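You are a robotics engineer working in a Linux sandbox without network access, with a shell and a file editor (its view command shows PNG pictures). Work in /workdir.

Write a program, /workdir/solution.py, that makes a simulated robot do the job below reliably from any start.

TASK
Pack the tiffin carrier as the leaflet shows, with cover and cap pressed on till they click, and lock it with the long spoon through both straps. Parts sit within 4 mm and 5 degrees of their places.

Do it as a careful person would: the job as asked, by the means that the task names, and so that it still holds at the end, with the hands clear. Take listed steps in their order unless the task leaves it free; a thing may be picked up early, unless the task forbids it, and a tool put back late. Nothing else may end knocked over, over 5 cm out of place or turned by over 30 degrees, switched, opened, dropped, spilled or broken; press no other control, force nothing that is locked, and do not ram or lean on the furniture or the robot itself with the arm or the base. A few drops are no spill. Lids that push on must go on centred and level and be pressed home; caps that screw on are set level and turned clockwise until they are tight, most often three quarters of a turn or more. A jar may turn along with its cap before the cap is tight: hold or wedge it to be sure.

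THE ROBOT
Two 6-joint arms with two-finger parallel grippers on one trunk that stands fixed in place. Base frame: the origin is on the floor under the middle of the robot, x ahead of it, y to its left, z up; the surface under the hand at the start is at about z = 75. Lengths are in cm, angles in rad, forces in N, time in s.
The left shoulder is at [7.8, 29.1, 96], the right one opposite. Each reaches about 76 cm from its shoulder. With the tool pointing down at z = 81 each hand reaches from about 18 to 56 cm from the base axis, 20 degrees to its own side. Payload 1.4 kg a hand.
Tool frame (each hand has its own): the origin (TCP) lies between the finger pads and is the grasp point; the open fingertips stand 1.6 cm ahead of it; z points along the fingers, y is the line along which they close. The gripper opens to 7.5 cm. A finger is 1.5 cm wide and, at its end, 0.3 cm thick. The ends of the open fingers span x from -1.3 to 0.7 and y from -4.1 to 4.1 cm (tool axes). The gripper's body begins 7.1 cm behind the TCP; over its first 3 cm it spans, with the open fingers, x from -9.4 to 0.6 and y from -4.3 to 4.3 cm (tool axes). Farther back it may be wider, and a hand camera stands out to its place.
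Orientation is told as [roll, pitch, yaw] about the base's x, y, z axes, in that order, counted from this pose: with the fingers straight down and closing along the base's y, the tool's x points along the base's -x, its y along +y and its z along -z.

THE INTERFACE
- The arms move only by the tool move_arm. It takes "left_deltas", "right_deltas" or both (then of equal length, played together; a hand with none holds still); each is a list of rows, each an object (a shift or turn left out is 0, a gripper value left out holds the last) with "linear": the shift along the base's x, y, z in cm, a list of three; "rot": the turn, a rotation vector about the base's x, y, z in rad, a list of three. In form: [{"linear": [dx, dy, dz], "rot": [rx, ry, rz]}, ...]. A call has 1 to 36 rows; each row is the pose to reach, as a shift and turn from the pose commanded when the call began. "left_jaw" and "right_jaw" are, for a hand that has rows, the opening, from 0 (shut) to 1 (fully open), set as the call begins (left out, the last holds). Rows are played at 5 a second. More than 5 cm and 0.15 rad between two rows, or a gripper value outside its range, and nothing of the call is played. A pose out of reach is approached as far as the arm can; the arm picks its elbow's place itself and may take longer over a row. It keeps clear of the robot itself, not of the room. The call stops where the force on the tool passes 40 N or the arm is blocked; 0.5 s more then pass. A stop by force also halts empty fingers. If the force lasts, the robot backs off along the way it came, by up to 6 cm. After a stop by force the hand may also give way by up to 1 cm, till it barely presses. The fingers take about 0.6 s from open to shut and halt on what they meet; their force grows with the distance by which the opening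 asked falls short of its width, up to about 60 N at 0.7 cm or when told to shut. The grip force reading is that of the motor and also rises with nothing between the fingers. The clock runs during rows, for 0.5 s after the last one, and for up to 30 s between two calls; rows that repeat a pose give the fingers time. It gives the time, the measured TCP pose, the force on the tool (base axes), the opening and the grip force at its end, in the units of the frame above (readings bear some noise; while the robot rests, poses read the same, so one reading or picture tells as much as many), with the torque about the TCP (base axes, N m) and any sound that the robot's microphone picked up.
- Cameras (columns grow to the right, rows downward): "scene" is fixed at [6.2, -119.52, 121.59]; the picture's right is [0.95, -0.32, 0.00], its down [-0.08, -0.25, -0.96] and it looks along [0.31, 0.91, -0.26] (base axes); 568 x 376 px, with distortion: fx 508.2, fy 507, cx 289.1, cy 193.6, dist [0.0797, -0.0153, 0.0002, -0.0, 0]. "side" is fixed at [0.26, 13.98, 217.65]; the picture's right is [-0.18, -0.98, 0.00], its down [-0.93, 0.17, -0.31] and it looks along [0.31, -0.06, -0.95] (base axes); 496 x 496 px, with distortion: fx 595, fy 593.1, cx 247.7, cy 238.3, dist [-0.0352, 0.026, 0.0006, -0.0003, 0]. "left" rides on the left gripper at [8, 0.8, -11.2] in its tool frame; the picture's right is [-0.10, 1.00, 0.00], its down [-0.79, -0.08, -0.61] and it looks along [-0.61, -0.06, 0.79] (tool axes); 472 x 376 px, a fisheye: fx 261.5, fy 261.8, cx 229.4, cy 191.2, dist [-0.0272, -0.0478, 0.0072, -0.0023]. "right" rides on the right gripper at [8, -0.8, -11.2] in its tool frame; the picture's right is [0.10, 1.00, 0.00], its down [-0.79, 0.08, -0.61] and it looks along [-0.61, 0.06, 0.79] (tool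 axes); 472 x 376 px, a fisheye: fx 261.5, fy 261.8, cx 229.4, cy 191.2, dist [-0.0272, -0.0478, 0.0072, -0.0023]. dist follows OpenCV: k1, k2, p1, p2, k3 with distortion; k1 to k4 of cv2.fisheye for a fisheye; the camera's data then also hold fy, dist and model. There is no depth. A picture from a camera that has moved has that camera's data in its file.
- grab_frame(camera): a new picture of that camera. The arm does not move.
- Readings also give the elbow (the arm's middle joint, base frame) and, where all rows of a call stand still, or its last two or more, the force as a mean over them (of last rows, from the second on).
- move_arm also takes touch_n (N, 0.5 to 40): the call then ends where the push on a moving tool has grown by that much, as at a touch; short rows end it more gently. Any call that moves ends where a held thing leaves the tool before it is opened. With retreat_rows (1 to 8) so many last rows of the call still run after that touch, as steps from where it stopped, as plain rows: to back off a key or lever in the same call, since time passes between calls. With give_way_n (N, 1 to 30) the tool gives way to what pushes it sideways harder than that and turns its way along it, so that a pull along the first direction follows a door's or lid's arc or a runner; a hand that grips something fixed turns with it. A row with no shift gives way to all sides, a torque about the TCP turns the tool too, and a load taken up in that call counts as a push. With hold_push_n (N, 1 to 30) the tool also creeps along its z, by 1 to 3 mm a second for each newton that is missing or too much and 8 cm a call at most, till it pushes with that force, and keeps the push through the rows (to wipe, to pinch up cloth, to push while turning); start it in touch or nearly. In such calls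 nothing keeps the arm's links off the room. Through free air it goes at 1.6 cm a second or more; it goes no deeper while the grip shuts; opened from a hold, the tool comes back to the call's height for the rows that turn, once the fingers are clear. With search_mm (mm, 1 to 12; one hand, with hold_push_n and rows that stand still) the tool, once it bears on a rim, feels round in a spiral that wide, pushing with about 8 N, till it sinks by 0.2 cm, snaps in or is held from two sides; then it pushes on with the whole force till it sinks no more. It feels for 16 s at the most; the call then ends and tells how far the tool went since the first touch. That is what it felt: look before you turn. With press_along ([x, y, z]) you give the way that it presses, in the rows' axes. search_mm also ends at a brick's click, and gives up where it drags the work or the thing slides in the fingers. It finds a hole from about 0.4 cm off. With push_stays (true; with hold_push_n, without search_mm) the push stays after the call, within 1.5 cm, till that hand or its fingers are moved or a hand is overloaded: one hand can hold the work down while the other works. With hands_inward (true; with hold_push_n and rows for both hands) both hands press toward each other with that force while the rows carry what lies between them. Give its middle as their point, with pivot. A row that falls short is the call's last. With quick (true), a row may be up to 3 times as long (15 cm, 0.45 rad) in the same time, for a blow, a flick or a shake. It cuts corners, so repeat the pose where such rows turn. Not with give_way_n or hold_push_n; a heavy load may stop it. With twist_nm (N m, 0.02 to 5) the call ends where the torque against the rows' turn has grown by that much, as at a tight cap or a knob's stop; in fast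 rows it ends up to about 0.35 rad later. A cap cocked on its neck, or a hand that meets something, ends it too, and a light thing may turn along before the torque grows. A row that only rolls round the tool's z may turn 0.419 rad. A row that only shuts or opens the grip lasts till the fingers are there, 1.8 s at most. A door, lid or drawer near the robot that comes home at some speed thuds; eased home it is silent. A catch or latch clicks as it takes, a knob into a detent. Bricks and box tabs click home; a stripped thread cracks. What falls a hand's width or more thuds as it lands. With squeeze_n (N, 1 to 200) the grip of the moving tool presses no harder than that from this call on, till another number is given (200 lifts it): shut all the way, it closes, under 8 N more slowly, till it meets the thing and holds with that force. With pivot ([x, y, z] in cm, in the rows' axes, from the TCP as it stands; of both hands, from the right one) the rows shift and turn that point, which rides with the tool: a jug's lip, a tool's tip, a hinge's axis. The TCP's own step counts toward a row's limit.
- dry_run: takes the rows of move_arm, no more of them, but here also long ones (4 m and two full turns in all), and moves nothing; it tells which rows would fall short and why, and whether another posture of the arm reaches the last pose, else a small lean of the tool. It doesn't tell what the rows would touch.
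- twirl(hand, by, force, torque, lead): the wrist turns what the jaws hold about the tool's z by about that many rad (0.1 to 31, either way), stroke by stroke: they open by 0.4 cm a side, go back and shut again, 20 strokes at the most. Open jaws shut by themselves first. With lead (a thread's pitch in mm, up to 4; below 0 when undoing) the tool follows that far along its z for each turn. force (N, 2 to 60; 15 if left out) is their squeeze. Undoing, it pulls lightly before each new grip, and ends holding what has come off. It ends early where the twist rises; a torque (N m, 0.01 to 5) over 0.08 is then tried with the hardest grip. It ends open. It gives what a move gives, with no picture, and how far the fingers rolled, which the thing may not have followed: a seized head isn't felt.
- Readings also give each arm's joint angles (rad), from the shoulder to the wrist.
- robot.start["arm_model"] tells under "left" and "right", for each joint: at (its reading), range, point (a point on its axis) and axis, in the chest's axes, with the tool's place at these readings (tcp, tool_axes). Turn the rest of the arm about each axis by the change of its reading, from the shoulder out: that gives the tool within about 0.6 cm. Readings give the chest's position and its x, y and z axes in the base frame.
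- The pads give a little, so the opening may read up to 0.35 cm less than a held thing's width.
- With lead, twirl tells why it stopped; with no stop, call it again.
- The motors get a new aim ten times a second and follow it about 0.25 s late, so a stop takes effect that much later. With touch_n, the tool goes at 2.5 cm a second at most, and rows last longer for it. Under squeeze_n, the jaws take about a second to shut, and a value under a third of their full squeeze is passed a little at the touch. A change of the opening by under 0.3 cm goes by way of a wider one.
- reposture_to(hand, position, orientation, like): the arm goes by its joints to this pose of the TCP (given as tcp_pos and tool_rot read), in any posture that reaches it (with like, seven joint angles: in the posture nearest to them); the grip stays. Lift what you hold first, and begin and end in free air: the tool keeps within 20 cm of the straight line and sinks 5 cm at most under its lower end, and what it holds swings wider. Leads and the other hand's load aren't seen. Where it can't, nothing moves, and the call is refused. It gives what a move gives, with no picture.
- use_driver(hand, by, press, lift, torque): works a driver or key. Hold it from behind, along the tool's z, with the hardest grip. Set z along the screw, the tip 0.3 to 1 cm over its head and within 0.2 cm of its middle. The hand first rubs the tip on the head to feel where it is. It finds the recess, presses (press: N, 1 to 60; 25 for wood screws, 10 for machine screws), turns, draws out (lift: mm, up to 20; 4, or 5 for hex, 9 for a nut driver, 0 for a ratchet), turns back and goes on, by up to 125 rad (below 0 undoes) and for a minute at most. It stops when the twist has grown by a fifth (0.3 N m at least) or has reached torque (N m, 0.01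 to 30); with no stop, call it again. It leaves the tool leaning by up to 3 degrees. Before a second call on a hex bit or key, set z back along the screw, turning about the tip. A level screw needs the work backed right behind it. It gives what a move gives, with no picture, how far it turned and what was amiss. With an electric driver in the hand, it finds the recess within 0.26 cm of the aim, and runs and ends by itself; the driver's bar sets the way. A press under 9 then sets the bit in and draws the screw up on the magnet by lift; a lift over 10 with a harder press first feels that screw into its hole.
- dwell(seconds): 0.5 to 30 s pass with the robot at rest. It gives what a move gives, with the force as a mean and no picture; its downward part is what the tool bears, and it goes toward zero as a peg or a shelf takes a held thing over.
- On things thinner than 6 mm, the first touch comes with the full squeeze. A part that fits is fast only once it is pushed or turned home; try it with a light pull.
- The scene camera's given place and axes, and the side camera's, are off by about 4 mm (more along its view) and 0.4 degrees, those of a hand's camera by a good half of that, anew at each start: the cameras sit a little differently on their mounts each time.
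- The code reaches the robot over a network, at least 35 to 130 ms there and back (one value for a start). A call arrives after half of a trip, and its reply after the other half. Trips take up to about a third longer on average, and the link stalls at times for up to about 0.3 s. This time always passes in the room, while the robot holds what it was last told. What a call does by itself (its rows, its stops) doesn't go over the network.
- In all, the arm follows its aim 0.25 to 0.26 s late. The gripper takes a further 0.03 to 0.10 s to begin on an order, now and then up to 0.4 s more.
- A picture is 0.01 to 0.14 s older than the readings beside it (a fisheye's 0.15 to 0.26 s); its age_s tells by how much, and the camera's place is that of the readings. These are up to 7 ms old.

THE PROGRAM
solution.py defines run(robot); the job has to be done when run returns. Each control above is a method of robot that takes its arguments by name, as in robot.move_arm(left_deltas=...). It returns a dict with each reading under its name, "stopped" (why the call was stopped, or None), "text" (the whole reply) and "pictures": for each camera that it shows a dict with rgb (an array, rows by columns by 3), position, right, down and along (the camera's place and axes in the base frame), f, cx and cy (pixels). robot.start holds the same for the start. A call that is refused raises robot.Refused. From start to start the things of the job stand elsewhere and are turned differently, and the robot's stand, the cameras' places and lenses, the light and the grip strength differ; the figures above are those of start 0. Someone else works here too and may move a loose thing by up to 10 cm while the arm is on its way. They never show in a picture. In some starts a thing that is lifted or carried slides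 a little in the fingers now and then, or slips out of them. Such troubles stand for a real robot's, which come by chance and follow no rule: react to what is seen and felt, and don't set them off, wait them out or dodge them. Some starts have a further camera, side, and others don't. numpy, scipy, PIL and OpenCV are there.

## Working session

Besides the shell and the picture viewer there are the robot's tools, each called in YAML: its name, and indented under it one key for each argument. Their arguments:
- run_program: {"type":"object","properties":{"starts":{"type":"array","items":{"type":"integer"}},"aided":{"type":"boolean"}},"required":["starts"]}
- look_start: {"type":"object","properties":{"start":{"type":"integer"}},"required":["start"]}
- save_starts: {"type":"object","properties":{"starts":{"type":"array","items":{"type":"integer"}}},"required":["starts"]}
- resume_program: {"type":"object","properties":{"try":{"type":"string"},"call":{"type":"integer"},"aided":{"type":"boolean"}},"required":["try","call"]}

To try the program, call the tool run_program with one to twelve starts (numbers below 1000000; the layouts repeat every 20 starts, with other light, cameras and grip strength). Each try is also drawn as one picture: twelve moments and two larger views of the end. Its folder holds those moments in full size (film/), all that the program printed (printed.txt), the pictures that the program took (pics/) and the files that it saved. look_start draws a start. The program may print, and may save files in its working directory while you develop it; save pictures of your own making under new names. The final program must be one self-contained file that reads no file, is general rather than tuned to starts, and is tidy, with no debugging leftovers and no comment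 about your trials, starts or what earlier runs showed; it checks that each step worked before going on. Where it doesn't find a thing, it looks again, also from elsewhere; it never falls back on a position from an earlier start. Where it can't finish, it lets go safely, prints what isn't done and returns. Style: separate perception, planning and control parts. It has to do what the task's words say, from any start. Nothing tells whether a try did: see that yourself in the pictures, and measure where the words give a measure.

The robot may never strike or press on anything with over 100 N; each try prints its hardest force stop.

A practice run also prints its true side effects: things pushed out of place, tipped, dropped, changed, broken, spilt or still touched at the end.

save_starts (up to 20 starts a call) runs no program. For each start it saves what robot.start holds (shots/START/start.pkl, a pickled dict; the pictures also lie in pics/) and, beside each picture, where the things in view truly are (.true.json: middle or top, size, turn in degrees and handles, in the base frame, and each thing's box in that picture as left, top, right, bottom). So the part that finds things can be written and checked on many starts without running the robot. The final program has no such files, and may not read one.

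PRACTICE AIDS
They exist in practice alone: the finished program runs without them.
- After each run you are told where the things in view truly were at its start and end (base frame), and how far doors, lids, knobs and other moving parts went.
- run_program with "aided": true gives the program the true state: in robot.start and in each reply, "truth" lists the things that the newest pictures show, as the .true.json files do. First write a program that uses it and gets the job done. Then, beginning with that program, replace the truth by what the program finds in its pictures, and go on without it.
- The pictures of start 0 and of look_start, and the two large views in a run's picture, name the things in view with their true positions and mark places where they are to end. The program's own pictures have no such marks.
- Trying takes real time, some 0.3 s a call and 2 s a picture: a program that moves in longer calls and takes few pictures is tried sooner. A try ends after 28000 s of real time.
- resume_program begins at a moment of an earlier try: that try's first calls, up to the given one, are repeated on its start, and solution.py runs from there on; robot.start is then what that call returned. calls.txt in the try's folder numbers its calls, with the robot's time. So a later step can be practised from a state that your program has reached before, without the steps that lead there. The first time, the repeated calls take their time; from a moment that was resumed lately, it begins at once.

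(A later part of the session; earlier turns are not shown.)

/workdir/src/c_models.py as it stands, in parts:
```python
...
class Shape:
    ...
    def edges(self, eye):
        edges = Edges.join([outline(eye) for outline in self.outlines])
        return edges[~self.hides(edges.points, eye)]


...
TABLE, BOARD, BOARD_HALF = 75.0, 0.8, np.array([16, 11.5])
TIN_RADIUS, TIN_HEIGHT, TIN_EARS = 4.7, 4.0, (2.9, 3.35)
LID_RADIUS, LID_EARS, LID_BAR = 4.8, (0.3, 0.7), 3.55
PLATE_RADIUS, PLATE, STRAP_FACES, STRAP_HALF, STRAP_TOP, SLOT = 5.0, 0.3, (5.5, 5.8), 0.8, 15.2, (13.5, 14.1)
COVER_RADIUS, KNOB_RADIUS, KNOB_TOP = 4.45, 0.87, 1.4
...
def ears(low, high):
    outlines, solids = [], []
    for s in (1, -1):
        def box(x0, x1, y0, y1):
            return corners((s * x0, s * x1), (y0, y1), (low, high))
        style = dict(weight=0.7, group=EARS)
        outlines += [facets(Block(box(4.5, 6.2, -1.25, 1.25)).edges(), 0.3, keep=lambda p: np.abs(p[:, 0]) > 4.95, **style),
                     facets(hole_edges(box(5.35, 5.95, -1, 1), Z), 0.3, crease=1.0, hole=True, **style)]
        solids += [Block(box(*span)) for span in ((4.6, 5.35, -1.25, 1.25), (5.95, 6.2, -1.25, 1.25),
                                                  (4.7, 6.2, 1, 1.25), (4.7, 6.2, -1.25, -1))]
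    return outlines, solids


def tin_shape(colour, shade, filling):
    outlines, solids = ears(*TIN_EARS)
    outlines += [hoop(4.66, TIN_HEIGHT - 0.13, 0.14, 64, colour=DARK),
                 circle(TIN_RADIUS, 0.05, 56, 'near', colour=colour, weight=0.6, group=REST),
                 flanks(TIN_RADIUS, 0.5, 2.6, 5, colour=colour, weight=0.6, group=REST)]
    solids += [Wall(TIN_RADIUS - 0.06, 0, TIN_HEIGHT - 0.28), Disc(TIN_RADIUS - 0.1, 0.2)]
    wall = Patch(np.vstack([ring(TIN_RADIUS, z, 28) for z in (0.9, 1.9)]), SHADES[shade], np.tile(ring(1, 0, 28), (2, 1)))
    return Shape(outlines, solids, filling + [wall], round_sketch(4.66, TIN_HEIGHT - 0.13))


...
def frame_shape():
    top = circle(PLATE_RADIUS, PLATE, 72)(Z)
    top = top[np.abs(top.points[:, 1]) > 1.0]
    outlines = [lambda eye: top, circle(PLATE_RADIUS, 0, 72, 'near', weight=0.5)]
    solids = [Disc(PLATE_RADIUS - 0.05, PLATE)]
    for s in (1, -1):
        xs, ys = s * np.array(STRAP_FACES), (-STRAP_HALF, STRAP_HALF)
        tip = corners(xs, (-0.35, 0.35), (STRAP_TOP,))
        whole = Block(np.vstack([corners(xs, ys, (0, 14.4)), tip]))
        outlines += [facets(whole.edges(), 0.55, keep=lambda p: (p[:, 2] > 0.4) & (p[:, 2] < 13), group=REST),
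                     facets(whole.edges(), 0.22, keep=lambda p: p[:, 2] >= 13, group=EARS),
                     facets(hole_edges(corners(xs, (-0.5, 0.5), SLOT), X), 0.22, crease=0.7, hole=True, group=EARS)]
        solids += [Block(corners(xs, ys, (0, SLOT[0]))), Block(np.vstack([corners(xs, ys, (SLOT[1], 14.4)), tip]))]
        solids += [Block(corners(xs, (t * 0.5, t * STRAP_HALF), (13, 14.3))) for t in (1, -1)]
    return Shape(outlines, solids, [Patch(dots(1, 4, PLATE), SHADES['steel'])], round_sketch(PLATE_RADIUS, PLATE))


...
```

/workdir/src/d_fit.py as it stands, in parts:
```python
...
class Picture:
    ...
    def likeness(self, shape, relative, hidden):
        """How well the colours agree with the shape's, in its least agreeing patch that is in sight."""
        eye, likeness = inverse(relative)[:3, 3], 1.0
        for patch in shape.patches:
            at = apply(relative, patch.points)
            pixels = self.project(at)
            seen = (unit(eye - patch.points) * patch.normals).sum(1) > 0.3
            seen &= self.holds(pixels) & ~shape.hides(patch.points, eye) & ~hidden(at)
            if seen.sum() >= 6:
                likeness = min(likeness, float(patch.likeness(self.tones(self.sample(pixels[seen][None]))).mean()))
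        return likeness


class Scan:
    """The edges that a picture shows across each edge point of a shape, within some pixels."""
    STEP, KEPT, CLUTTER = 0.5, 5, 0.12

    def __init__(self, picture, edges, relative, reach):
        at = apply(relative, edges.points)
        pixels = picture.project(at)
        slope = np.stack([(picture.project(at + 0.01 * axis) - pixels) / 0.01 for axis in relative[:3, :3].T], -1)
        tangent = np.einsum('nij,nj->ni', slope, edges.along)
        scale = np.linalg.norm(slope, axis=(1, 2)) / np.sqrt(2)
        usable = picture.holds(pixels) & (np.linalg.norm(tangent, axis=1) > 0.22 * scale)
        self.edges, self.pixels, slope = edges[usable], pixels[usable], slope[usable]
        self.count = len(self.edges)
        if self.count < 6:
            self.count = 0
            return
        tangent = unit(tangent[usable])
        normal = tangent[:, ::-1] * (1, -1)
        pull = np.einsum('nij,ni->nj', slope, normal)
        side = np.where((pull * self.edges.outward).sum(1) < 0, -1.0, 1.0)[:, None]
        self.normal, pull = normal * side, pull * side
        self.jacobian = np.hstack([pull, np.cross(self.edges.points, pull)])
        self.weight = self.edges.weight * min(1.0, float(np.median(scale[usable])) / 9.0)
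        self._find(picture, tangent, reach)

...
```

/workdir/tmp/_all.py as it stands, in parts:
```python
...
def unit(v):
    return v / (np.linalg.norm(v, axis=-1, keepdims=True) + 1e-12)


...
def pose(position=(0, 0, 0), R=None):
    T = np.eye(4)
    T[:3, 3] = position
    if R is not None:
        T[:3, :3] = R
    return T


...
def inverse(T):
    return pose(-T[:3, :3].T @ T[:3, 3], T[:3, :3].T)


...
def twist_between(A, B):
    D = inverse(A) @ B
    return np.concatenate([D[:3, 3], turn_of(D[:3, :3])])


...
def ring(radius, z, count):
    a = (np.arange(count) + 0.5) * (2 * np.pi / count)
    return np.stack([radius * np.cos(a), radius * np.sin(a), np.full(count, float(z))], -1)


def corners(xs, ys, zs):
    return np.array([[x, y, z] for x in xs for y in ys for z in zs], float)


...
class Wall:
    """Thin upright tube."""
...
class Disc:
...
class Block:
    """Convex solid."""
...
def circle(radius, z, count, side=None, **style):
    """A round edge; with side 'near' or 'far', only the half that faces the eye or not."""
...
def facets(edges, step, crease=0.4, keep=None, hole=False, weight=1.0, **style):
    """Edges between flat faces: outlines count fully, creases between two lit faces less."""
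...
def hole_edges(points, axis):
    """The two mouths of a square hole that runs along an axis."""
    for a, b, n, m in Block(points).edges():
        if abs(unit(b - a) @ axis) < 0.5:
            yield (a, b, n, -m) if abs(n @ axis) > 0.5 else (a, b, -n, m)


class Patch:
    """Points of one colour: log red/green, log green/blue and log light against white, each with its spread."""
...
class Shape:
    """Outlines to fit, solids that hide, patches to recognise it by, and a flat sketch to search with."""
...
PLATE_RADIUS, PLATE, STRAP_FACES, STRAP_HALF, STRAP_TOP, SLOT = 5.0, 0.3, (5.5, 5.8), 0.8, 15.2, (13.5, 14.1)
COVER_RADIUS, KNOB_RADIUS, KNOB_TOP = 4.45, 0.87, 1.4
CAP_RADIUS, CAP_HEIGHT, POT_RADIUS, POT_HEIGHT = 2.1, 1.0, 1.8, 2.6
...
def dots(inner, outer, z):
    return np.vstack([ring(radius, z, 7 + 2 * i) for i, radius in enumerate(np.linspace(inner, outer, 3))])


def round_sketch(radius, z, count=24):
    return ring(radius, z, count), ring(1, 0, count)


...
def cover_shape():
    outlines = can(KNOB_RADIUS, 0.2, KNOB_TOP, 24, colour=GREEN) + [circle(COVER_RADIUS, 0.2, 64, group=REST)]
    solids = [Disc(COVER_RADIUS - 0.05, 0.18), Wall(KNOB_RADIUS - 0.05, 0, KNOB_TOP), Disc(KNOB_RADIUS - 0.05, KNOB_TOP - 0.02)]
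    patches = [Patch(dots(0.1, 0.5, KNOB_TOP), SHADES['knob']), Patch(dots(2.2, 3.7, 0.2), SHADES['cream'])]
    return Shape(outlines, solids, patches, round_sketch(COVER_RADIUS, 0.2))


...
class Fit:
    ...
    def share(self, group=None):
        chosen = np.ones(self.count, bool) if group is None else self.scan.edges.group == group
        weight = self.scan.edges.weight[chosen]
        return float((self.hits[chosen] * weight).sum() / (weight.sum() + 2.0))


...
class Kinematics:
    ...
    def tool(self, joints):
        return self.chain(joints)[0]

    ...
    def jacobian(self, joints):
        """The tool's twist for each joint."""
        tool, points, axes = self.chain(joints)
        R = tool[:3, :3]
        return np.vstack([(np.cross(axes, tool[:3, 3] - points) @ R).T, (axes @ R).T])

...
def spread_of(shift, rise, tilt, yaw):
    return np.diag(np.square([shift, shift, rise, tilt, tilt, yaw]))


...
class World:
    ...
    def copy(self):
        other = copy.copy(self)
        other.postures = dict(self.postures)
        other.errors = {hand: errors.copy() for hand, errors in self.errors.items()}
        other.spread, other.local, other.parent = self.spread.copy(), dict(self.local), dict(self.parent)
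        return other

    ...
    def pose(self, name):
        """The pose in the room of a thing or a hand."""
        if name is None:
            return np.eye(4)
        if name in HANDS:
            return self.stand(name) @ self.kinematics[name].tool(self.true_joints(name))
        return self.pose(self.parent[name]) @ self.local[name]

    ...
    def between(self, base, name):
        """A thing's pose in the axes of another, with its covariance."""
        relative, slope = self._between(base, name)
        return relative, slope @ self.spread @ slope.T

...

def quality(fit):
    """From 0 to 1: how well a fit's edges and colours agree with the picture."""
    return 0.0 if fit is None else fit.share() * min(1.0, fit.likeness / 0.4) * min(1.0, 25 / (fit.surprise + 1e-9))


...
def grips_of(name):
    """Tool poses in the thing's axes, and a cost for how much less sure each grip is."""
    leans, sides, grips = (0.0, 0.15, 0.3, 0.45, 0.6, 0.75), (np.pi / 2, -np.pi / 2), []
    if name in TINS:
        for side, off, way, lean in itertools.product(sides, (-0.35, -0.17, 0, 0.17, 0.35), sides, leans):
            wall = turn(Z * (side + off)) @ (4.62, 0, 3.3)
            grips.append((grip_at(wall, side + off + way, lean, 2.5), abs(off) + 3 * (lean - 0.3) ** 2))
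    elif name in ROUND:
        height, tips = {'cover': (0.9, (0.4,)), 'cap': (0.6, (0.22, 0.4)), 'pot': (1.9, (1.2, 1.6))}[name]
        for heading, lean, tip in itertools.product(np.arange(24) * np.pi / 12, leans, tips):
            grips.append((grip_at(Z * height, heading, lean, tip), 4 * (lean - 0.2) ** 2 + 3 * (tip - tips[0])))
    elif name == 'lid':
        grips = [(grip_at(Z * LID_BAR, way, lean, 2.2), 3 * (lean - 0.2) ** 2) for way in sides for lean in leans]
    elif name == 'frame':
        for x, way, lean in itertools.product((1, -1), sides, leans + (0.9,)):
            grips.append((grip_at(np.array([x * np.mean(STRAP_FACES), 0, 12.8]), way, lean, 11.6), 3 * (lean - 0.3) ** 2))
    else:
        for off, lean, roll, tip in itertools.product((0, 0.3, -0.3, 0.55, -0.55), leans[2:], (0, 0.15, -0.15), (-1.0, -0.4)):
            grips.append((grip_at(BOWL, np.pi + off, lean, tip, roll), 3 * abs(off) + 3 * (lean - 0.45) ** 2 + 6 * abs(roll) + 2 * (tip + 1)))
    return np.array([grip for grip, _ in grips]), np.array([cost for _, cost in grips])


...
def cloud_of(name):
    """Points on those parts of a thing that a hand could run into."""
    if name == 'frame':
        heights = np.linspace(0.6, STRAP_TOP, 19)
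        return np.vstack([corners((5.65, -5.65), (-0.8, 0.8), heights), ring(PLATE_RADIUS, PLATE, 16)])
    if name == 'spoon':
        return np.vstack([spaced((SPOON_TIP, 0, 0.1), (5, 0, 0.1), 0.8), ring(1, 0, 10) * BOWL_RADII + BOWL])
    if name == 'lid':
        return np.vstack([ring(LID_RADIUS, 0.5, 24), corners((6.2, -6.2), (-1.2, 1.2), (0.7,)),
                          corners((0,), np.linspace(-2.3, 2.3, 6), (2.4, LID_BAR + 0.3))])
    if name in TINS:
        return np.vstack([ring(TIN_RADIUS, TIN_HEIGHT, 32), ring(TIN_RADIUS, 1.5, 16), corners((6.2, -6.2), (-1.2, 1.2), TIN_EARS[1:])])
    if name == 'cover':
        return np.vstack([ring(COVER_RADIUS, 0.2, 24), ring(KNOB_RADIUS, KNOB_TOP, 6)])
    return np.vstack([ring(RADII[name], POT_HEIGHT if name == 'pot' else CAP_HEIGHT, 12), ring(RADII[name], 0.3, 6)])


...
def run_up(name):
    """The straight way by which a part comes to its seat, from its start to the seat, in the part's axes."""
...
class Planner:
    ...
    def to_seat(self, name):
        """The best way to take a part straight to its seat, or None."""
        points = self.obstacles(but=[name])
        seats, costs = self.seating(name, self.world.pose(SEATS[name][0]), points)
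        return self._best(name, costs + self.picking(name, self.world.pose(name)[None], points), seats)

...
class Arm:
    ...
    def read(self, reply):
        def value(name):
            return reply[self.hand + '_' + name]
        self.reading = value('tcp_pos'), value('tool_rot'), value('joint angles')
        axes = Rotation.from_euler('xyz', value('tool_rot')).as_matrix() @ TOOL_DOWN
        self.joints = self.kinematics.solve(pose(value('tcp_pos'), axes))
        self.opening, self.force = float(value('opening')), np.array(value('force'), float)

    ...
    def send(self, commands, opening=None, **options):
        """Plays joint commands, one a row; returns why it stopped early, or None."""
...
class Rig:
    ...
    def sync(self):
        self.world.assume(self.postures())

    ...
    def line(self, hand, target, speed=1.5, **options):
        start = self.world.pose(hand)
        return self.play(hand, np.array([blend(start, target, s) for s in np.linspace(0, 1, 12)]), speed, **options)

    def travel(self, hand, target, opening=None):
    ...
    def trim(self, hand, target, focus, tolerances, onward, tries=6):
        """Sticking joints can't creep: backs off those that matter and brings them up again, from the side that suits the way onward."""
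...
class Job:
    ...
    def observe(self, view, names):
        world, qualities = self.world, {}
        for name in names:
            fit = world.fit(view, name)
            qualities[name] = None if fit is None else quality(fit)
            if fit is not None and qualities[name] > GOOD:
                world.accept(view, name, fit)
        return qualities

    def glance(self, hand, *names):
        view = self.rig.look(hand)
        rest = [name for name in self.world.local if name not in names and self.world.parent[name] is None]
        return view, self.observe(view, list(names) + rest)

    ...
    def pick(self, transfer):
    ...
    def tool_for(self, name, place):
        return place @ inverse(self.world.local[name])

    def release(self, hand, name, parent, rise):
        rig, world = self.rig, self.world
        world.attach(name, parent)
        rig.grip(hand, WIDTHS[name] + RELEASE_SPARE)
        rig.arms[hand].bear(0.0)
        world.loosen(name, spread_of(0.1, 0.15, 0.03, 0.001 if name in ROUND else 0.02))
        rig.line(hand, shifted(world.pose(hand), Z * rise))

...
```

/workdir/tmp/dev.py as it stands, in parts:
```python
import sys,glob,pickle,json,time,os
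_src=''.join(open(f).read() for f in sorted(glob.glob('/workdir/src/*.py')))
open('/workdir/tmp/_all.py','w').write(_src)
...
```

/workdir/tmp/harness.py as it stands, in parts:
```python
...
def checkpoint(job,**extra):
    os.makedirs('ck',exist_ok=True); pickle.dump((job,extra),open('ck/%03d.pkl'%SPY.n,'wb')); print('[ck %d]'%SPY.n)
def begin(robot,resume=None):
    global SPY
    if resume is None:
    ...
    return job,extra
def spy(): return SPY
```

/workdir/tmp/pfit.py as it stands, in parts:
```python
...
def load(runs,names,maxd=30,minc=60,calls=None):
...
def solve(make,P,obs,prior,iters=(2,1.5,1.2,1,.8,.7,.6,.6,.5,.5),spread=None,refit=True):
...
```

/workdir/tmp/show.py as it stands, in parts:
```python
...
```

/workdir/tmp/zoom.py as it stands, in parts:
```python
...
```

View /workdir/tmp/a.jpg

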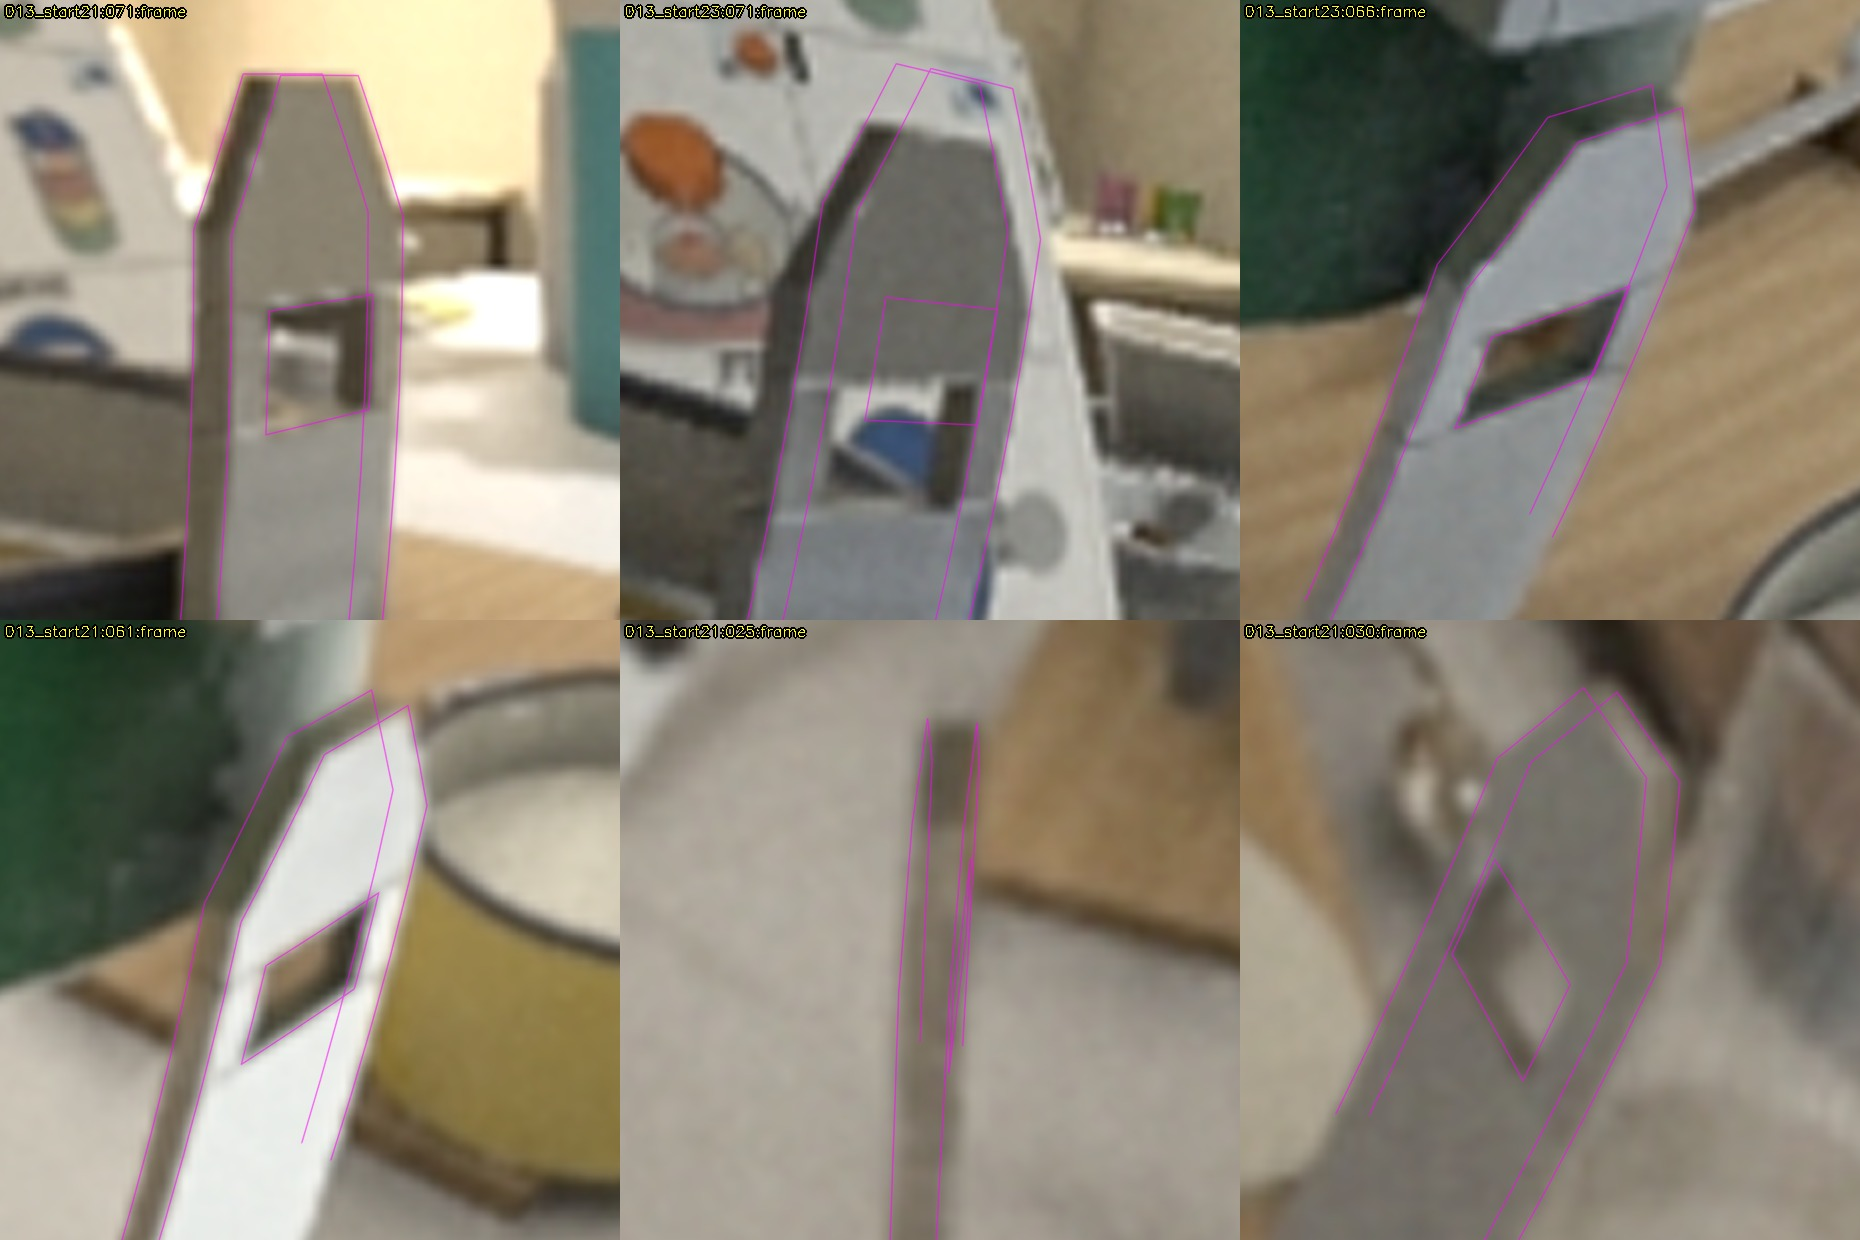

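```bash
cd /workdir && python3 - <<'EOF'
import re
def sub(f,a,b,n=1):
    s=open(f).read(); assert a in s,(f,a); open(f,'w').write(s.replace(a,b) if n==0 else s.replace(a,b,n))
f='src/c_models.py'
sub(f,"TIN_RADIUS, TIN_HEIGHT, TIN_EARS = 4.7, 4.0, (2.9, 3.35)","TIN_RADIUS, TIN_HEIGHT, TIN_EARS = 4.77, 4.0, (2.83, 3.41)")
sub(f,"5.0, 0.3, (5.5, 5.8), 0.8, 15.2, (13.5, 14.1)","5.0, 0.3, (5.49, 5.76), 0.86, 15.22, (13.42, 14.04)")
sub(f,"""        outlines += [facets(Block(box(4.5, 6.2, -1.25, 1.25)).edges(), 0.3, keep=lambda p: np.abs(p[:, 0]) > 4.95, **style),
                     facets(hole_edges(box(5.35, 5.95, -1, 1), Z), 0.3, crease=1.0, hole=True, **style)]
        solids += [Block(box(*span)) for span in ((4.6, 5.35, -1.25, 1.25), (5.95, 6.2, -1.25, 1.25),
                                                  (4.7, 6.2, 1, 1.25), (4.7, 6.2, -1.25, -1))]""",
"""        outlines += [facets(Block(box(4.5, 6.17, -1.3, 1.3)).edges(), 0.22, keep=lambda p: np.abs(p[:, 0]) > 4.9, **style),
                     facets(hole_edges(box(5.35, 5.88, -1, 1), Z), 0.22, crease=1.0, hole=True, **style)]
        solids += [Block(box(*span)) for span in ((4.6, 5.35, -1.3, 1.3), (5.88, 6.17, -1.3, 1.3),
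                                                  (4.7, 6.17, 1, 1.3), (4.7, 6.17, -1.3, -1))]""")
sub(f,"circle(TIN_RADIUS, 0.05, 56, 'near'","circle(TIN_RADIUS, 0.22, 56, 'near'")
sub(f,"Wall(TIN_RADIUS - 0.06, 0, TIN_HEIGHT - 0.28), Disc(TIN_RADIUS - 0.1, 0.2)","Wall(TIN_RADIUS - 0.12, 0.2, TIN_HEIGHT - 0.28), Disc(TIN_RADIUS - 0.15, 0.2)")
sub(f,"(-0.35, 0.35), (STRAP_TOP,)","(-0.39, 0.39), (STRAP_TOP,)")
sub(f,"(0, 14.4)), tip","(0, 14.45)), tip"); sub(f,"(SLOT[1], 14.4)), tip","(SLOT[1], 14.45)), tip")
sub(f,"corners(xs, (-0.5, 0.5), SLOT)","corners(xs, (-0.52, 0.52), SLOT)"); sub(f,"(t * 0.5, t * STRAP_HALF)","(t * 0.52, t * STRAP_HALF)")
f='src/d_fit.py'
sub(f,"(unit(eye - patch.points) * patch.normals).sum(1) > 0.3","(unit(eye - patch.points) * patch.normals).sum(1) > 0.45")
sub(f,"""        self.normal, pull = normal * side, pull * side
""","""        coarse = np.maximum(scale[usable] / self.FINEST, 1)[:, None]
        self.normal, pull = normal * side * coarse, pull * side / coarse
""")
sub(f,"STEP, KEPT, CLUTTER = 0.5, 5, 0.12","STEP, KEPT, CLUTTER, FINEST = 0.5, 5, 0.12, 17.0")
sub(f,'''each edge point of a shape, within some pixels."""''','''each edge point of a shape, within some pixels (coarser ones close by)."""''')
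EOF
cat > /workdir/solution.py <<'EOF'
import sys; sys.path.insert(0,'/workdir/tmp')
from harness import *
RES={21:('013_start21',81),23:('013_start23',81)}
def run(robot):
    st=int(os.getcwd().split('start')[-1])
    job,_=begin(robot,RES[st]); rig,world=job.rig,job.world
    t=job.planner.to_seat('cover'); print(t.hand,t.cost)
    job.pick(t); checkpoint(job,t=t)
    name,hand='cover',t.hand; base='dal'; arm=rig.arms[hand]
    seat = inverse(world.pose(base)) @ t.goal; way=run_up(name)
    def aim(d): return job.tool_for(name, world.pose(base) @ seat @ pose(unit(way) * d))
    def state(what):
        relative, spread = world.between(base, name)
        print('  ', what, twist_between(seat, relative) * [1, 1, 1, 100, 100, 100], np.sqrt(np.diag(spread)) * [1, 1, 1, 100, 100, 100], arm.force)
    rig.travel(hand, aim(np.linalg.norm(way))); job.glance(hand,name,base,'frame'); state('above')
    for d in (8,4,2.5):
        rig.line(hand,aim(d),0.8); job.glance(hand,name,base,'frame'); state(d)
    rig.trim(hand, aim(2.5), world.local[name], (0.06, 0.06, 0.3, 0.02, 0.02, 0.2), -Z); job.glance(hand,name,base,'frame'); state('trim')
    for d in (1.2,0):
        rig.line(hand,aim(d),0.4,free=d>1); job.glance(hand,name,base,'frame'); state(d)
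    checkpoint(job,t=t,seat=seat)
    c0=arm.command.copy(); KP=np.array([80,80,80,10,10,10.]); log=[]
    for F in (3,6,10,14,18,22,26,30):
        J=arm.kinematics.jacobian(arm.joints); R=arm.kinematics.tool(arm.joints)[:3,:3]
        tau=J[:3].T@(R.T@(-Z*F))/100
        s=arm.send([c0+tau/KP]*4); rig.sync(); L=spy().last
        w=np.concatenate([R.T@np.array(L[hand+'_force'])/100,R.T@np.array(L[hand+'_ft_torque'])])
        print(F,s,'lag',(arm.command-arm.joints)*1e3,'tau',-J.T@w,L[hand+'_force'],[l for l in L['text'].split('\n') if 'ound' in l])
        if F in(10,22): job.glance(hand,name,base,'frame'); state(F)
        if s: break
    print(L['text'][:1500])
    arm.send([c0]*4); rig.sync(); job.glance(hand,name,base,'frame'); state('eased')
    job.release(hand,name,base,np.linalg.norm(way)); job.glance(hand,name,base,'frame'); state('released')
    checkpoint(job)
EOF
```

```text
(no output)
```

resume_program:
  try: "013_start23"
  call: 81
  aided: true

```text
start 23: the program crashed; ended at 225 s after 13 calls; force stops 0; side effects: tf cover is still touched; picture: runs/014_start23/film.png
truly, at the start (base frame, cm): carrier frame middle [42.2, 3.1, 82.6], turned -89.0 degrees; dal tin middle [40.1, 19.0, 77.8], turned 94.0 degrees; rice tin middle [31.3, -12.8, 77.8], turned -74.0 degrees; bread tin middle [30.1, 39.0, 77.8], turned -90.0 degrees; pickle pot middle [24.7, 28.9, 77.1], turned -159.0 degrees; carrier lid middle [31.3, -33.6, 77.8], turned 30.0 degrees; locking spoon middle [46.2, -21.3, 76.9], turned -84.0 degrees; dal cover middle [40.9, 33.3, 76.5], turned 178.0 degrees; pot cap middle [29.3, 3.8, 75.5], turned 52.0 degrees; second tiffin board middle [40.5, -24.0, 76.0], turned -84.0 degrees; first tiffin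 board middle [35.8, 31.0, 75.4], turned -90.0 degrees; tumbler middle [53.0, 19.5, 79.6], turned -90.0 degrees; teaspoon middle [49.5, 33.0, 75.7], turned -84.0 degrees; leaflet middle [66.0, -21.5, 88.3], turned -90.0 degrees; toothpick holder middle [27.8, -46.1, 76.4], turned -46.0 degrees; mug middle [66.5, 17.5, 79.7], turned 110.0 degrees
truly, at the end (base frame, cm): carrier frame middle [38.2, -0.8, 82.6], turned 178.0 degrees; dal tin middle [38.3, -0.7, 77.4], turned -3.0 degrees; rice tin middle [31.3, -12.8, 77.8], turned -74.0 degrees; bread tin middle [30.1, 39.0, 77.8], turned -90.0 degrees; pickle pot middle [24.7, 28.9, 77.1], turned -159.0 degrees; carrier lid middle [31.3, -33.6, 77.8], turned 30.0 degrees; locking spoon middle [46.2, -21.3, 76.9], turned -84.0 degrees; dal cover middle [40.8, 33.2, 79.4], turned 178.0 degrees; pot cap middle [29.3, 3.8, 75.5], turned 52.0 degrees; first tiffin board middle [35.8, 31.0, 75.4], turned -90.0 degrees; teaspoon middle [49.5, 33.0, 75.7], turned -84.0 degrees; tumbler middle [53.0, 19.5, 79.6], turned -90.0 degrees; holder cap middle [25.4, -48.4, 76.4], turned -49.0 degrees; toothpick holder middle [27.8, -46.1, 76.4], turned -46.0 degrees; mug middle [66.5, 17.5, 79.7], turned 110.0 degrees; curry plate middle [29.6, -61.7, 76.4], turned -50.0 degrees
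left 0.6482993745803833
  pick cover [ 0.06 -0.06 -0.04 -0.    0.    0.  ]
  opening 1.65
  held 0.4179947019229464 [-0.07  0.07  0.03  0.    0.   -0.  ]
Traceback (most recent call last):
  File "solution.py", line 8, in run
    job.pick(t); checkpoint(job,t=t)
    ~~~~~~~~^^^
  File "/workdir/tmp/_all.py", line 1796, in pick
    raise Trouble('the %s is not in the hand' % name)
dev.Trouble: the cover is not in the hand
```

```bash
cd /workdir/tmp && export OMP_NUM_THREADS=1 OPENBLAS_NUM_THREADS=1; cut -c1-200 ../runs/014_start23/calls.log; ls ../runs/014_start23/dbg; python3 zoom.py $(for n in $(ls ../runs/014_start23/dbg); do echo 014_start23:${n%.pkl}:cover; done)
```

```text
82 move_arm right 22 {} [42.99, -24.61, 99.55] [0.1, 0.1, 0.1] 1.33  
83 move_arm right 22 {} [23.26, -46.84, 103.46] [0.7, -0.4, 1.0] 1.33  
84 move_arm left 25 {'left_jaw': 0.4986666666666667} [41.35, 34.04, 84.02] [-1.3, -0.5, 0.0] 3.8  
85 look left  cover 0.91/0.98/94/4 board2 0.93/0.98/38/2 bread 0.94/0.96/177/6 pot 0.89/0.82/78/1
86 move_arm left 9 {} [40.97, 33.6, 79.99] [-0.3, 0.9, 0.4] 3.8  
87 look left  cover 0.86/0.84/85/1 board2 0.94/0.99/32/1 bread 0.92/0.90/149/2 pot 0.93/1.00/67/0
88 move_arm left 6 {} [40.84, 33.45, 79.84] [0.0, 0.6, 0.0] 3.8  
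89 move_arm left 6 {} [40.93, 33.69, 80.05] [-0.5, -0.2, 0.2] 3.8  
90 move_arm left 7 {} [41.11, 33.74, 79.03] [-0.3, -0.2, 0.4] 3.8  
91 move_arm left 8 {} [40.98, 33.61, 78.09] [0.2, 0.3, 0.3] 3.8  
92 move_arm left 4 {'left_jaw': 0.0} [40.95, 33.61, 78.06] [-0.8, 0.8, 2.2] 1.65  
93 move_arm left 11 {} [40.72, 33.51, 80.99] [0.1, 0.3, 0.3] 1.65  
94 look left  cover 0.85/0.20/61/1 board2 0.93/0.98/37/1 bread 0.91/0.95/152/2 pot 0.87/1.00/70/1
085.pkl
087.pkl
094.pkl
```

View /workdir/tmp/a.jpg

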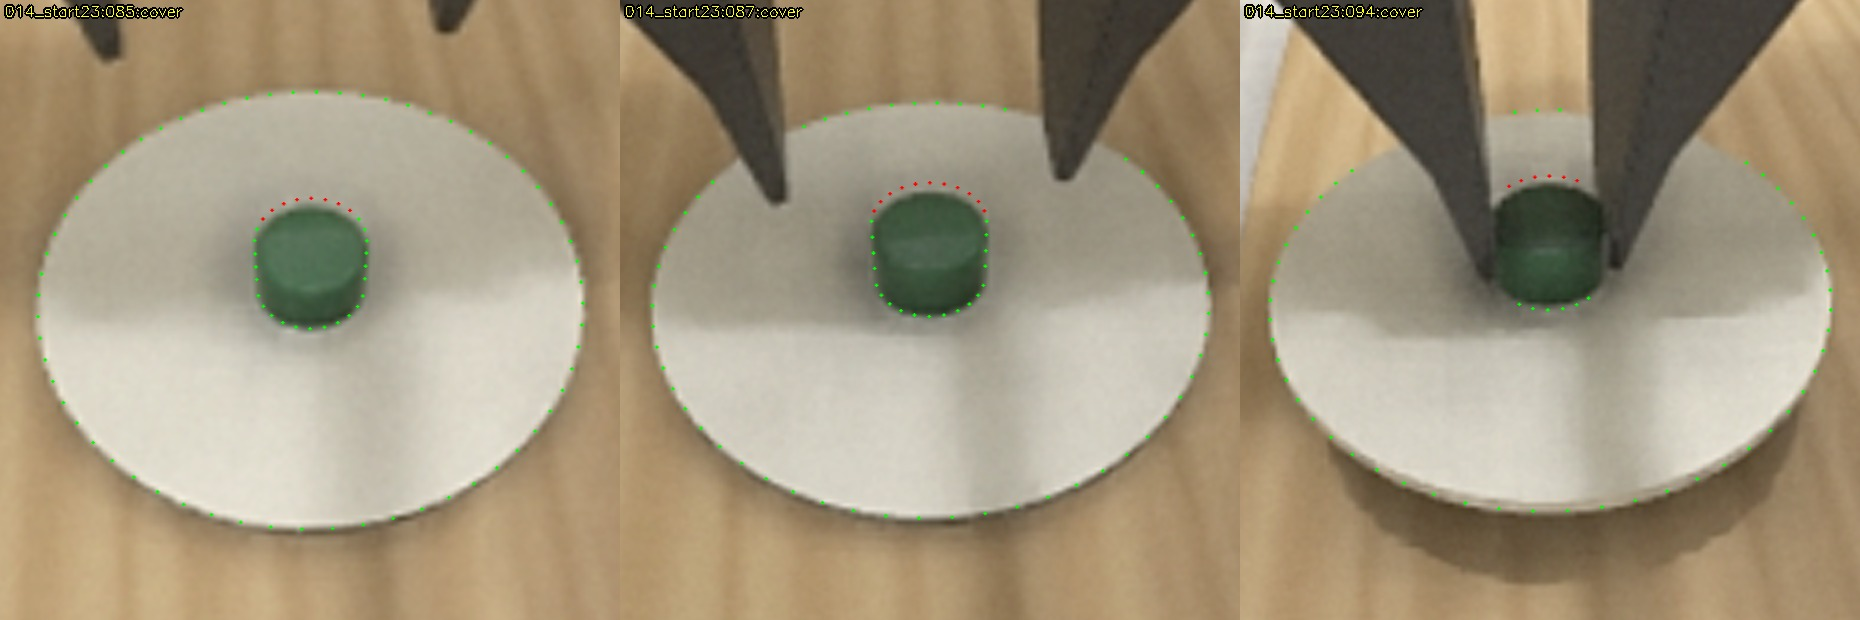

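```bash
cd /workdir/tmp && cat > p4.py <<'EOF'
from pfit import *
def make(n,P):
    outlines = can(P['r'], P['z'], 1.4, 24, colour=GREEN) + [circle(4.45, P['z'], 64, group=REST)]
    solids = [Disc(4.4, P['z']-.02), Wall(P['r'] - 0.05, 0, 1.4), Disc(P['r'] - 0.05, 1.4 - 0.02)]
    return Shape(outlines, solids)
obs=load(['013_*','014_*'],['cover'],maxd=30,minc=50); print(len(obs))
P=solve(make,dict(r=.87,z=.4),obs,dict(r=.1,z=.2),spread=spread_of(.15,.15,.01,.001))
EOF
export OMP_NUM_THREADS=1 OPENBLAS_NUM_THREADS=1; python3 p4.py
```

```text
8
0 share 0.956
9 share 0.959
r 0.876(0.006)  z 0.431(0.011)
```

```bash
cd /workdir && cat > tmp/ed.py <<'EOF'
def sub(f,a,b,n=1):
    f='/workdir/'+f if '/' in f else [p for p in __import__('glob').glob('/workdir/src/*.py') if p.split('/')[-1].startswith(f)][0]
    s=open(f).read(); assert a in s,(f,a); assert n==0 or s.count(a)==1,(f,a,s.count(a)); open(f,'w').write(s.replace(a,b))
EOF
cd tmp && python3 - <<'EOF'
from ed import sub
sub('c',"COVER_RADIUS, KNOB_RADIUS, KNOB_TOP = 4.45, 0.87, 1.4","COVER_RADIUS, COVER_HEIGHT, KNOB_RADIUS, KNOB_TOP = 4.45, 0.41, 0.88, 1.4")
sub('c',"""    outlines = can(KNOB_RADIUS, 0.2, KNOB_TOP, 24, colour=GREEN) + [circle(COVER_RADIUS, 0.2, 64, group=REST)]
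    solids = [Disc(COVER_RADIUS - 0.05, 0.18), Wall""","""    outlines = can(KNOB_RADIUS, COVER_HEIGHT, KNOB_TOP, 24, colour=GREEN) + [circle(COVER_RADIUS, COVER_HEIGHT, 64, group=REST)]
    solids = [Disc(COVER_RADIUS - 0.05, COVER_HEIGHT - 0.02), Wall""")
sub('c',"Patch(dots(2.2, 3.7, 0.2), SHADES['cream'])]\n    return Shape(outlines, solids, patches, round_sketch(COVER_RADIUS, 0.2))","Patch(dots(2.2, 3.7, COVER_HEIGHT), SHADES['cream'])]\n    return Shape(outlines, solids, patches, round_sketch(COVER_RADIUS, COVER_HEIGHT))")
sub('h',"'cover': (0.9, (0.4,))","'cover': (1.0, (0.58,))")
sub('h',"ring(COVER_RADIUS, 0.2, 24)","ring(COVER_RADIUS, COVER_HEIGHT, 24)")
sub('g','''def quality(fit):
    """From 0 to 1: how well a fit's edges and colours agree with the picture."""
    return 0.0 if fit is None else fit.share() * min(1.0, fit.likeness / 0.4) * min(1.0, 25 / (fit.surprise + 1e-9))
''','''def agreement(fit):
    """From 0 to 1: how well a fit's edges agree with the picture and its pose with what was expected."""
    return 0.0 if fit is None else fit.share() * min(1.0, 25 / (fit.surprise + 1e-9))


def quality(fit):
    """The same, counting the colours too."""
    return 0.0 if fit is None else agreement(fit) * min(1.0, fit.likeness / 0.4)
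''')
sub('m',"else quality(fit)","else agreement(fit)")
EOF
```

```text
(no output)
```

resume_program:
  try: "013_start23"
  call: 81
  aided: true

```text
start 23: the program crashed; ended at 274 s after 43 calls; force stops 0; side effects: tf cover is still touched; picture: runs/015_start23/film.png
truly, at the start (base frame, cm): carrier frame middle [42.2, 3.1, 82.6], turned -89.0 degrees; dal tin middle [40.1, 19.0, 77.8], turned 94.0 degrees; rice tin middle [31.3, -12.8, 77.8], turned -74.0 degrees; bread tin middle [30.1, 39.0, 77.8], turned -90.0 degrees; pickle pot middle [24.7, 28.9, 77.1], turned -159.0 degrees; carrier lid middle [31.3, -33.6, 77.8], turned 30.0 degrees; locking spoon middle [46.2, -21.3, 76.9], turned -84.0 degrees; dal cover middle [40.9, 33.3, 76.5], turned 178.0 degrees; pot cap middle [29.3, 3.8, 75.5], turned 52.0 degrees; second tiffin board middle [40.5, -24.0, 76.0], turned -84.0 degrees; first tiffin board middle [35.8, 31.0, 75.4], turned -90.0 degrees; tumbler middle [53.0, 19.5, 79.6], turned -90.0 degrees; teaspoon middle [49.5, 33.0, 75.7], turned -84.0 degrees; leaflet middle [66.0, -21.5, 88.3], turned -90.0 degrees; toothpick holder middle [27.8, -46.1, 76.4], turned -46.0 degrees; mug middle [66.5, 17.5, 79.7], turned 110.0 degrees
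truly, at the end (base frame, cm): carrier frame middle [38.2, -0.8, 82.6], turned 178.0 degrees; dal tin middle [38.3, -0.7, 77.4], turned -3.0 degrees; rice tin middle [31.3, -12.8, 77.8], turned -74.0 degrees; bread tin middle [30.1, 39.0, 77.8], turned -90.0 degrees; pickle pot middle [24.7, 28.9, 77.1], turned -159.0 degrees; carrier lid middle [31.3, -33.6, 77.8], turned 30.0 degrees; locking spoon middle [46.2, -21.3, 76.9], turned -84.0 degrees; dal cover middle [38.3, -0.7, 78.4], turned 175.0 degrees; pot cap middle [29.3, 3.8, 75.5], turned 52.0 degrees; bread crumb middle [59.8, 4.7, 75.2], turned 60.0 degrees; bread crumb middle [61.0, 5.0, 75.2], turned -90.0 degrees; bread crumb middle [61.4, 3.7, 75.2], turned -40.0 degrees; second tiffin board middle [40.5, -24.0, 76.0], turned -84.0 degrees; tumbler middle [53.0, 19.5, 79.6], turned -90.0 degrees; holder cap middle [25.4, -48.4, 76.4], turned -49.0 degrees; toothpick holder middle [27.8, -46.1, 76.4], turned -46.0 degrees
.48  3.21  0.37 -0.07 -0.01] [-0.2, 0.2, 12.7] []
   10 [-0.05 -0.11 -0.14  0.22  0.51 -0.4 ] [0.02 0.02 0.03 0.37 0.35 0.65] [-0.2  0.2 12.7]
14 None lag [-0.1  81.32 46.36 28.14 -7.21  7.04] tau [ 0.02  6.3   3.26  0.04 -0.14  0.1 ] [-1.5, 1.2, 15.2] []
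18 None lag [  1.82 100.76  59.25  36.49 -10.57   7.65] tau [ 0.11  8.58  5.17  0.63 -0.28 -0.02] [0.1, -0.4, 19.9] []
22 None lag [ -0.76 121.46  69.25  45.53 -15.54   7.48] tau [-0.08  9.71  5.69  0.56 -0.21  0.08] [-0.1, 0.1, 22.8] []
   22 [-0.13  0.   -0.34  0.65  1.07 -0.29] [0.02 0.03 0.03 0.36 0.35 0.65] [-0.1  0.1 22.8]
26 None lag [ -0.4  140.85  76.22  52.6  -17.62   8.22] tau [ 0.21 11.24  6.56  0.59 -0.35  0.1 ] [-0.5, -0.4, 26.5] []
30 None lag [  2.19 152.18  86.49  57.83 -21.2    9.25] tau [-0.18 12.38  7.55  0.92 -0.3   0.01] [1.1, -0.6, 28.9] []
time_s: 273.7
left_tcp_pos: [37.4, -0.95, 79.43]
left_tool_rot: [-0.019, -0.321, -1.595]
left_force: [1.1, -0.6, 28.9]
left_mean force: [0.91, -0.73, 27.94]
left_ft_torque: [-0.04, 0.06, 0.03]
left_opening: 1.65
left_grasp_force: 54.3
left_joint angles: [0.754, 0.738, 0.0, 1.555, 0.644, 1.319, -0.819]
left_elbow: [20.4, 16.49, 115.48]
right_tcp_pos: [22.92, -46.7, 103.39]
right_tool_rot: [-0.047, -0.114, -0.16]
right_force: [-0.1, 0.1, -0.4]
right_mean force: [0.49, -0.25, 0.09]
right_ft_torque: [0.01, -0.01, -0.02]
right_opening: 1.33
right_grasp_force: 0.1
right_joint angles: [-0.696, -0.08, 0.0, 1.676, 1.424, 1.553, -0.532]
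right_elbow: [5.92, -29.9, 122.3]
left joints allow a turn about the tool's z of: [1.222, -2.967]
chest position: [-0.01, -0.01, 95.99]
chest axes: [[1.0, 0.0, 0.0003], [0.0, 1.0, 0.0], [-0.0003, 0.0, 1.0]]
Traceback (most recent call last):
  File "solution.py", line 32, in run
    arm.send([c0]*4); rig.sync(); job.glance(hand,name,base,'frame'); state('eased')
    ~~~~~~~~^^^^^^^^
  File "/workdir/tmp/_all.py", line 1563, in send
    reply = self.robot.move_arm(**options)
  File "/workdir/tmp/harness.py", line 9, in g
    s.n+=1; r=f(**kw)
              ~^^^^^^
Refused: row 1 steps farther than a row can; nothing moved
```

```bash
cd /workdir/tmp && export OMP_NUM_THREADS=1 OPENBLAS_NUM_THREADS=1; head -24 ../runs/015_start23/printed.txt | cut -c1-200; tail -22 ../runs/015_start23/calls.log | cut -c1-170; L=$(ls ../runs/015_start23/dbg | sed 's/.pkl//' | tail -6); K=1.3 python3 show.py 015_start23 $L
```

```text
left 0.6482993745803833
  pick cover [ 0.11 -0.12  0.02  0.    0.   -0.  ]
  opening 1.65
  held 0.9466192439748805 [-0.03  0.08 -0.06 -0.    0.    0.  ]
[ck 94]
   above [ 0.21 -0.1  13.62  1.71  0.17  0.46] [0.12 0.12 0.06 0.99 0.99 0.83] [ 2.7 -2.  -0.4]
   8 [ 0.41  0.21  8.21  0.99 -1.09  0.67] [0.06 0.06 0.05 0.74 0.73 0.75] [-0.8  0.4  0.8]
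   4 [ 0.09  0.16  3.89  0.77 -0.08  0.33] [0.03 0.03 0.04 0.61 0.58 0.71] [-0.7  0.4 -0.8]
   2.5 [-0.06  0.13  2.22  0.32  0.22  0.13] [0.02 0.03 0.03 0.53 0.5  0.68] [0.2 0.1 0.9]
   trim [0.08 0.   2.27 0.6  0.24 5.  ] [0.02 0.03 0.03 0.48 0.45 0.67] [-1.8  0.8  0.7]
   1.2 [-0.    0.    1.14  0.44  0.4   0.01] [0.02 0.02 0.03 0.42 0.4  0.66] [-0.1 -0.1 -0.4]
   0 [ 0.02 -0.07  0.04  0.21  0.42 -0.22] [0.02 0.02 0.03 0.39 0.37 0.65] [0.7 0.4 0.8]
[ck 113]
3 None lag [-1.51 28.57 11.55  1.39  3.26  7.38] tau [-0.16  1.77  1.15  0.3   0.18 -0.06] [0.3, 0.1, 3.7] []
6 None lag [-1.12 41.41 23.35  7.38  0.22  7.05] tau [-0.18  3.66  2.02  0.19  0.09 -0.  ] [-0.4, 0.8, 8.5] []
10 None lag [-0.22 62.82 31.89 20.1  -5.01  7.62] tau [-0.02  5.48  3.21  0.37 -0.07 -0.01] [-0.2, 0.2, 12.7] []
   10 [-0.05 -0.11 -0.14  0.22  0.51 -0.4 ] [0.02 0.02 0.03 0.37 0.35 0.65] [-0.2  0.2 12.7]
14 None lag [-0.1  81.32 46.36 28.14 -7.21  7.04] tau [ 0.02  6.3   3.26  0.04 -0.14  0.1 ] [-1.5, 1.2, 15.2] []
18 None lag [  1.82 100.76  59.25  36.49 -10.57   7.65] tau [ 0.11  8.58  5.17  0.63 -0.28 -0.02] [0.1, -0.4, 19.9] []
22 None lag [ -0.76 121.46  69.25  45.53 -15.54   7.48] tau [-0.08  9.71  5.69  0.56 -0.21  0.08] [-0.1, 0.1, 22.8] []
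   22 [-0.13  0.   -0.34  0.65  1.07 -0.29] [0.02 0.03 0.03 0.36 0.35 0.65] [-0.1  0.1 22.8]
26 None lag [ -0.4  140.85  76.22  52.6  -17.62   8.22] tau [ 0.21 11.24  6.56  0.59 -0.35  0.1 ] [-0.5, -0.4, 26.5] []
30 None lag [  2.19 152.18  86.49  57.83 -21.2    9.25] tau [-0.18 12.38  7.55  0.92 -0.3   0.01] [1.1, -0.6, 28.9] []
time_s: 273.7
102 move_arm left 8 {} [37.93, -1.12, 82.77] [0.2, 0.1, 0.9] 1.65  
103 look left  cover 0.80/0.43/62/0 dal 0.68/1.00/141/1 frame 0.91/1.00/132/5 cap 0.96/0.88/73/6 rice 0.94/1.00/58/0 spoon 0.90/1.00/21/3
104 move_arm left 6 {} [37.86, -1.13, 83.11] [-1.1, 1.2, 0.2] 1.65  
105 move_arm left 6 {} [37.89, -1.21, 82.78] [-0.4, 1.0, -1.3] 1.65  
106 move_arm left 6 {} [38.16, -1.34, 83.04] [-0.1, 0.8, -0.9] 1.65  
107 move_arm left 6 {} [38.14, -1.36, 82.95] [0.2, 0.5, -0.2] 1.65  
108 move_arm left 6 {} [38.05, -1.24, 82.84] [-1.8, 0.8, 0.7] 1.65  
109 look left  cover 0.85/0.50/61/1 dal 0.71/1.00/142/0 frame 0.90/1.00/137/3 cap 0.97/0.87/73/4 rice 0.92/0.71/47/0
110 move_arm left 11 {} [37.98, -1.26, 81.69] [-0.1, -0.1, -0.4] 1.65  
111 look left  cover 0.96/0.44/62/0 dal 0.86/1.00/180/2 frame 0.91/1.00/131/4 cap 0.97/0.91/74/4 rice 0.94/1.00/51/0
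112 move_arm left 10 {} [38.0, -1.32, 80.57] [0.7, 0.4, 0.8] 1.65  
113 look left  cover 0.91/0.45/35/0 dal 0.86/1.00/177/3 frame 0.90/1.00/161/4 cap 0.97/0.94/74/3 rice 0.85/1.00/31/0
114 move_arm left 4 {} [37.95, -1.3, 80.43] [0.3, 0.1, 3.7] 1.65  
115 move_arm left 4 {} [37.93, -1.3, 80.35] [-0.4, 0.8, 8.5] 1.65  
116 move_arm left 4 {} [37.83, -1.29, 80.26] [-0.2, 0.2, 12.7] 1.65  
117 look left  cover 0.93/0.45/33/0 dal 0.85/1.00/174/11 frame 0.89/1.00/162/11 cap 0.97/0.94/74/4 rice 0.89/1.00/31/0
118 move_arm left 4 {} [37.83, -1.26, 80.18] [-1.5, 1.2, 15.2] 1.65  
119 move_arm left 4 {} [37.76, -1.29, 80.12] [0.1, -0.4, 19.9] 1.65  
120 move_arm left 4 {} [37.76, -1.16, 80.04] [-0.1, 0.1, 22.8] 1.65  
121 look left  cover 0.93/0.45/33/0 dal 0.45/1.00/176/11 frame 0.70/1.00/164/2 cap 0.90/0.95/74/35 rice 0.60/1.00/22/1
122 move_arm left 4 {} [37.6, -1.0, 79.83] [-0.5, -0.4, 26.5] 1.65  
123 move_arm left 4 {} [37.4, -0.95, 79.43] [1.1, -0.6, 28.9] 1.65  
```

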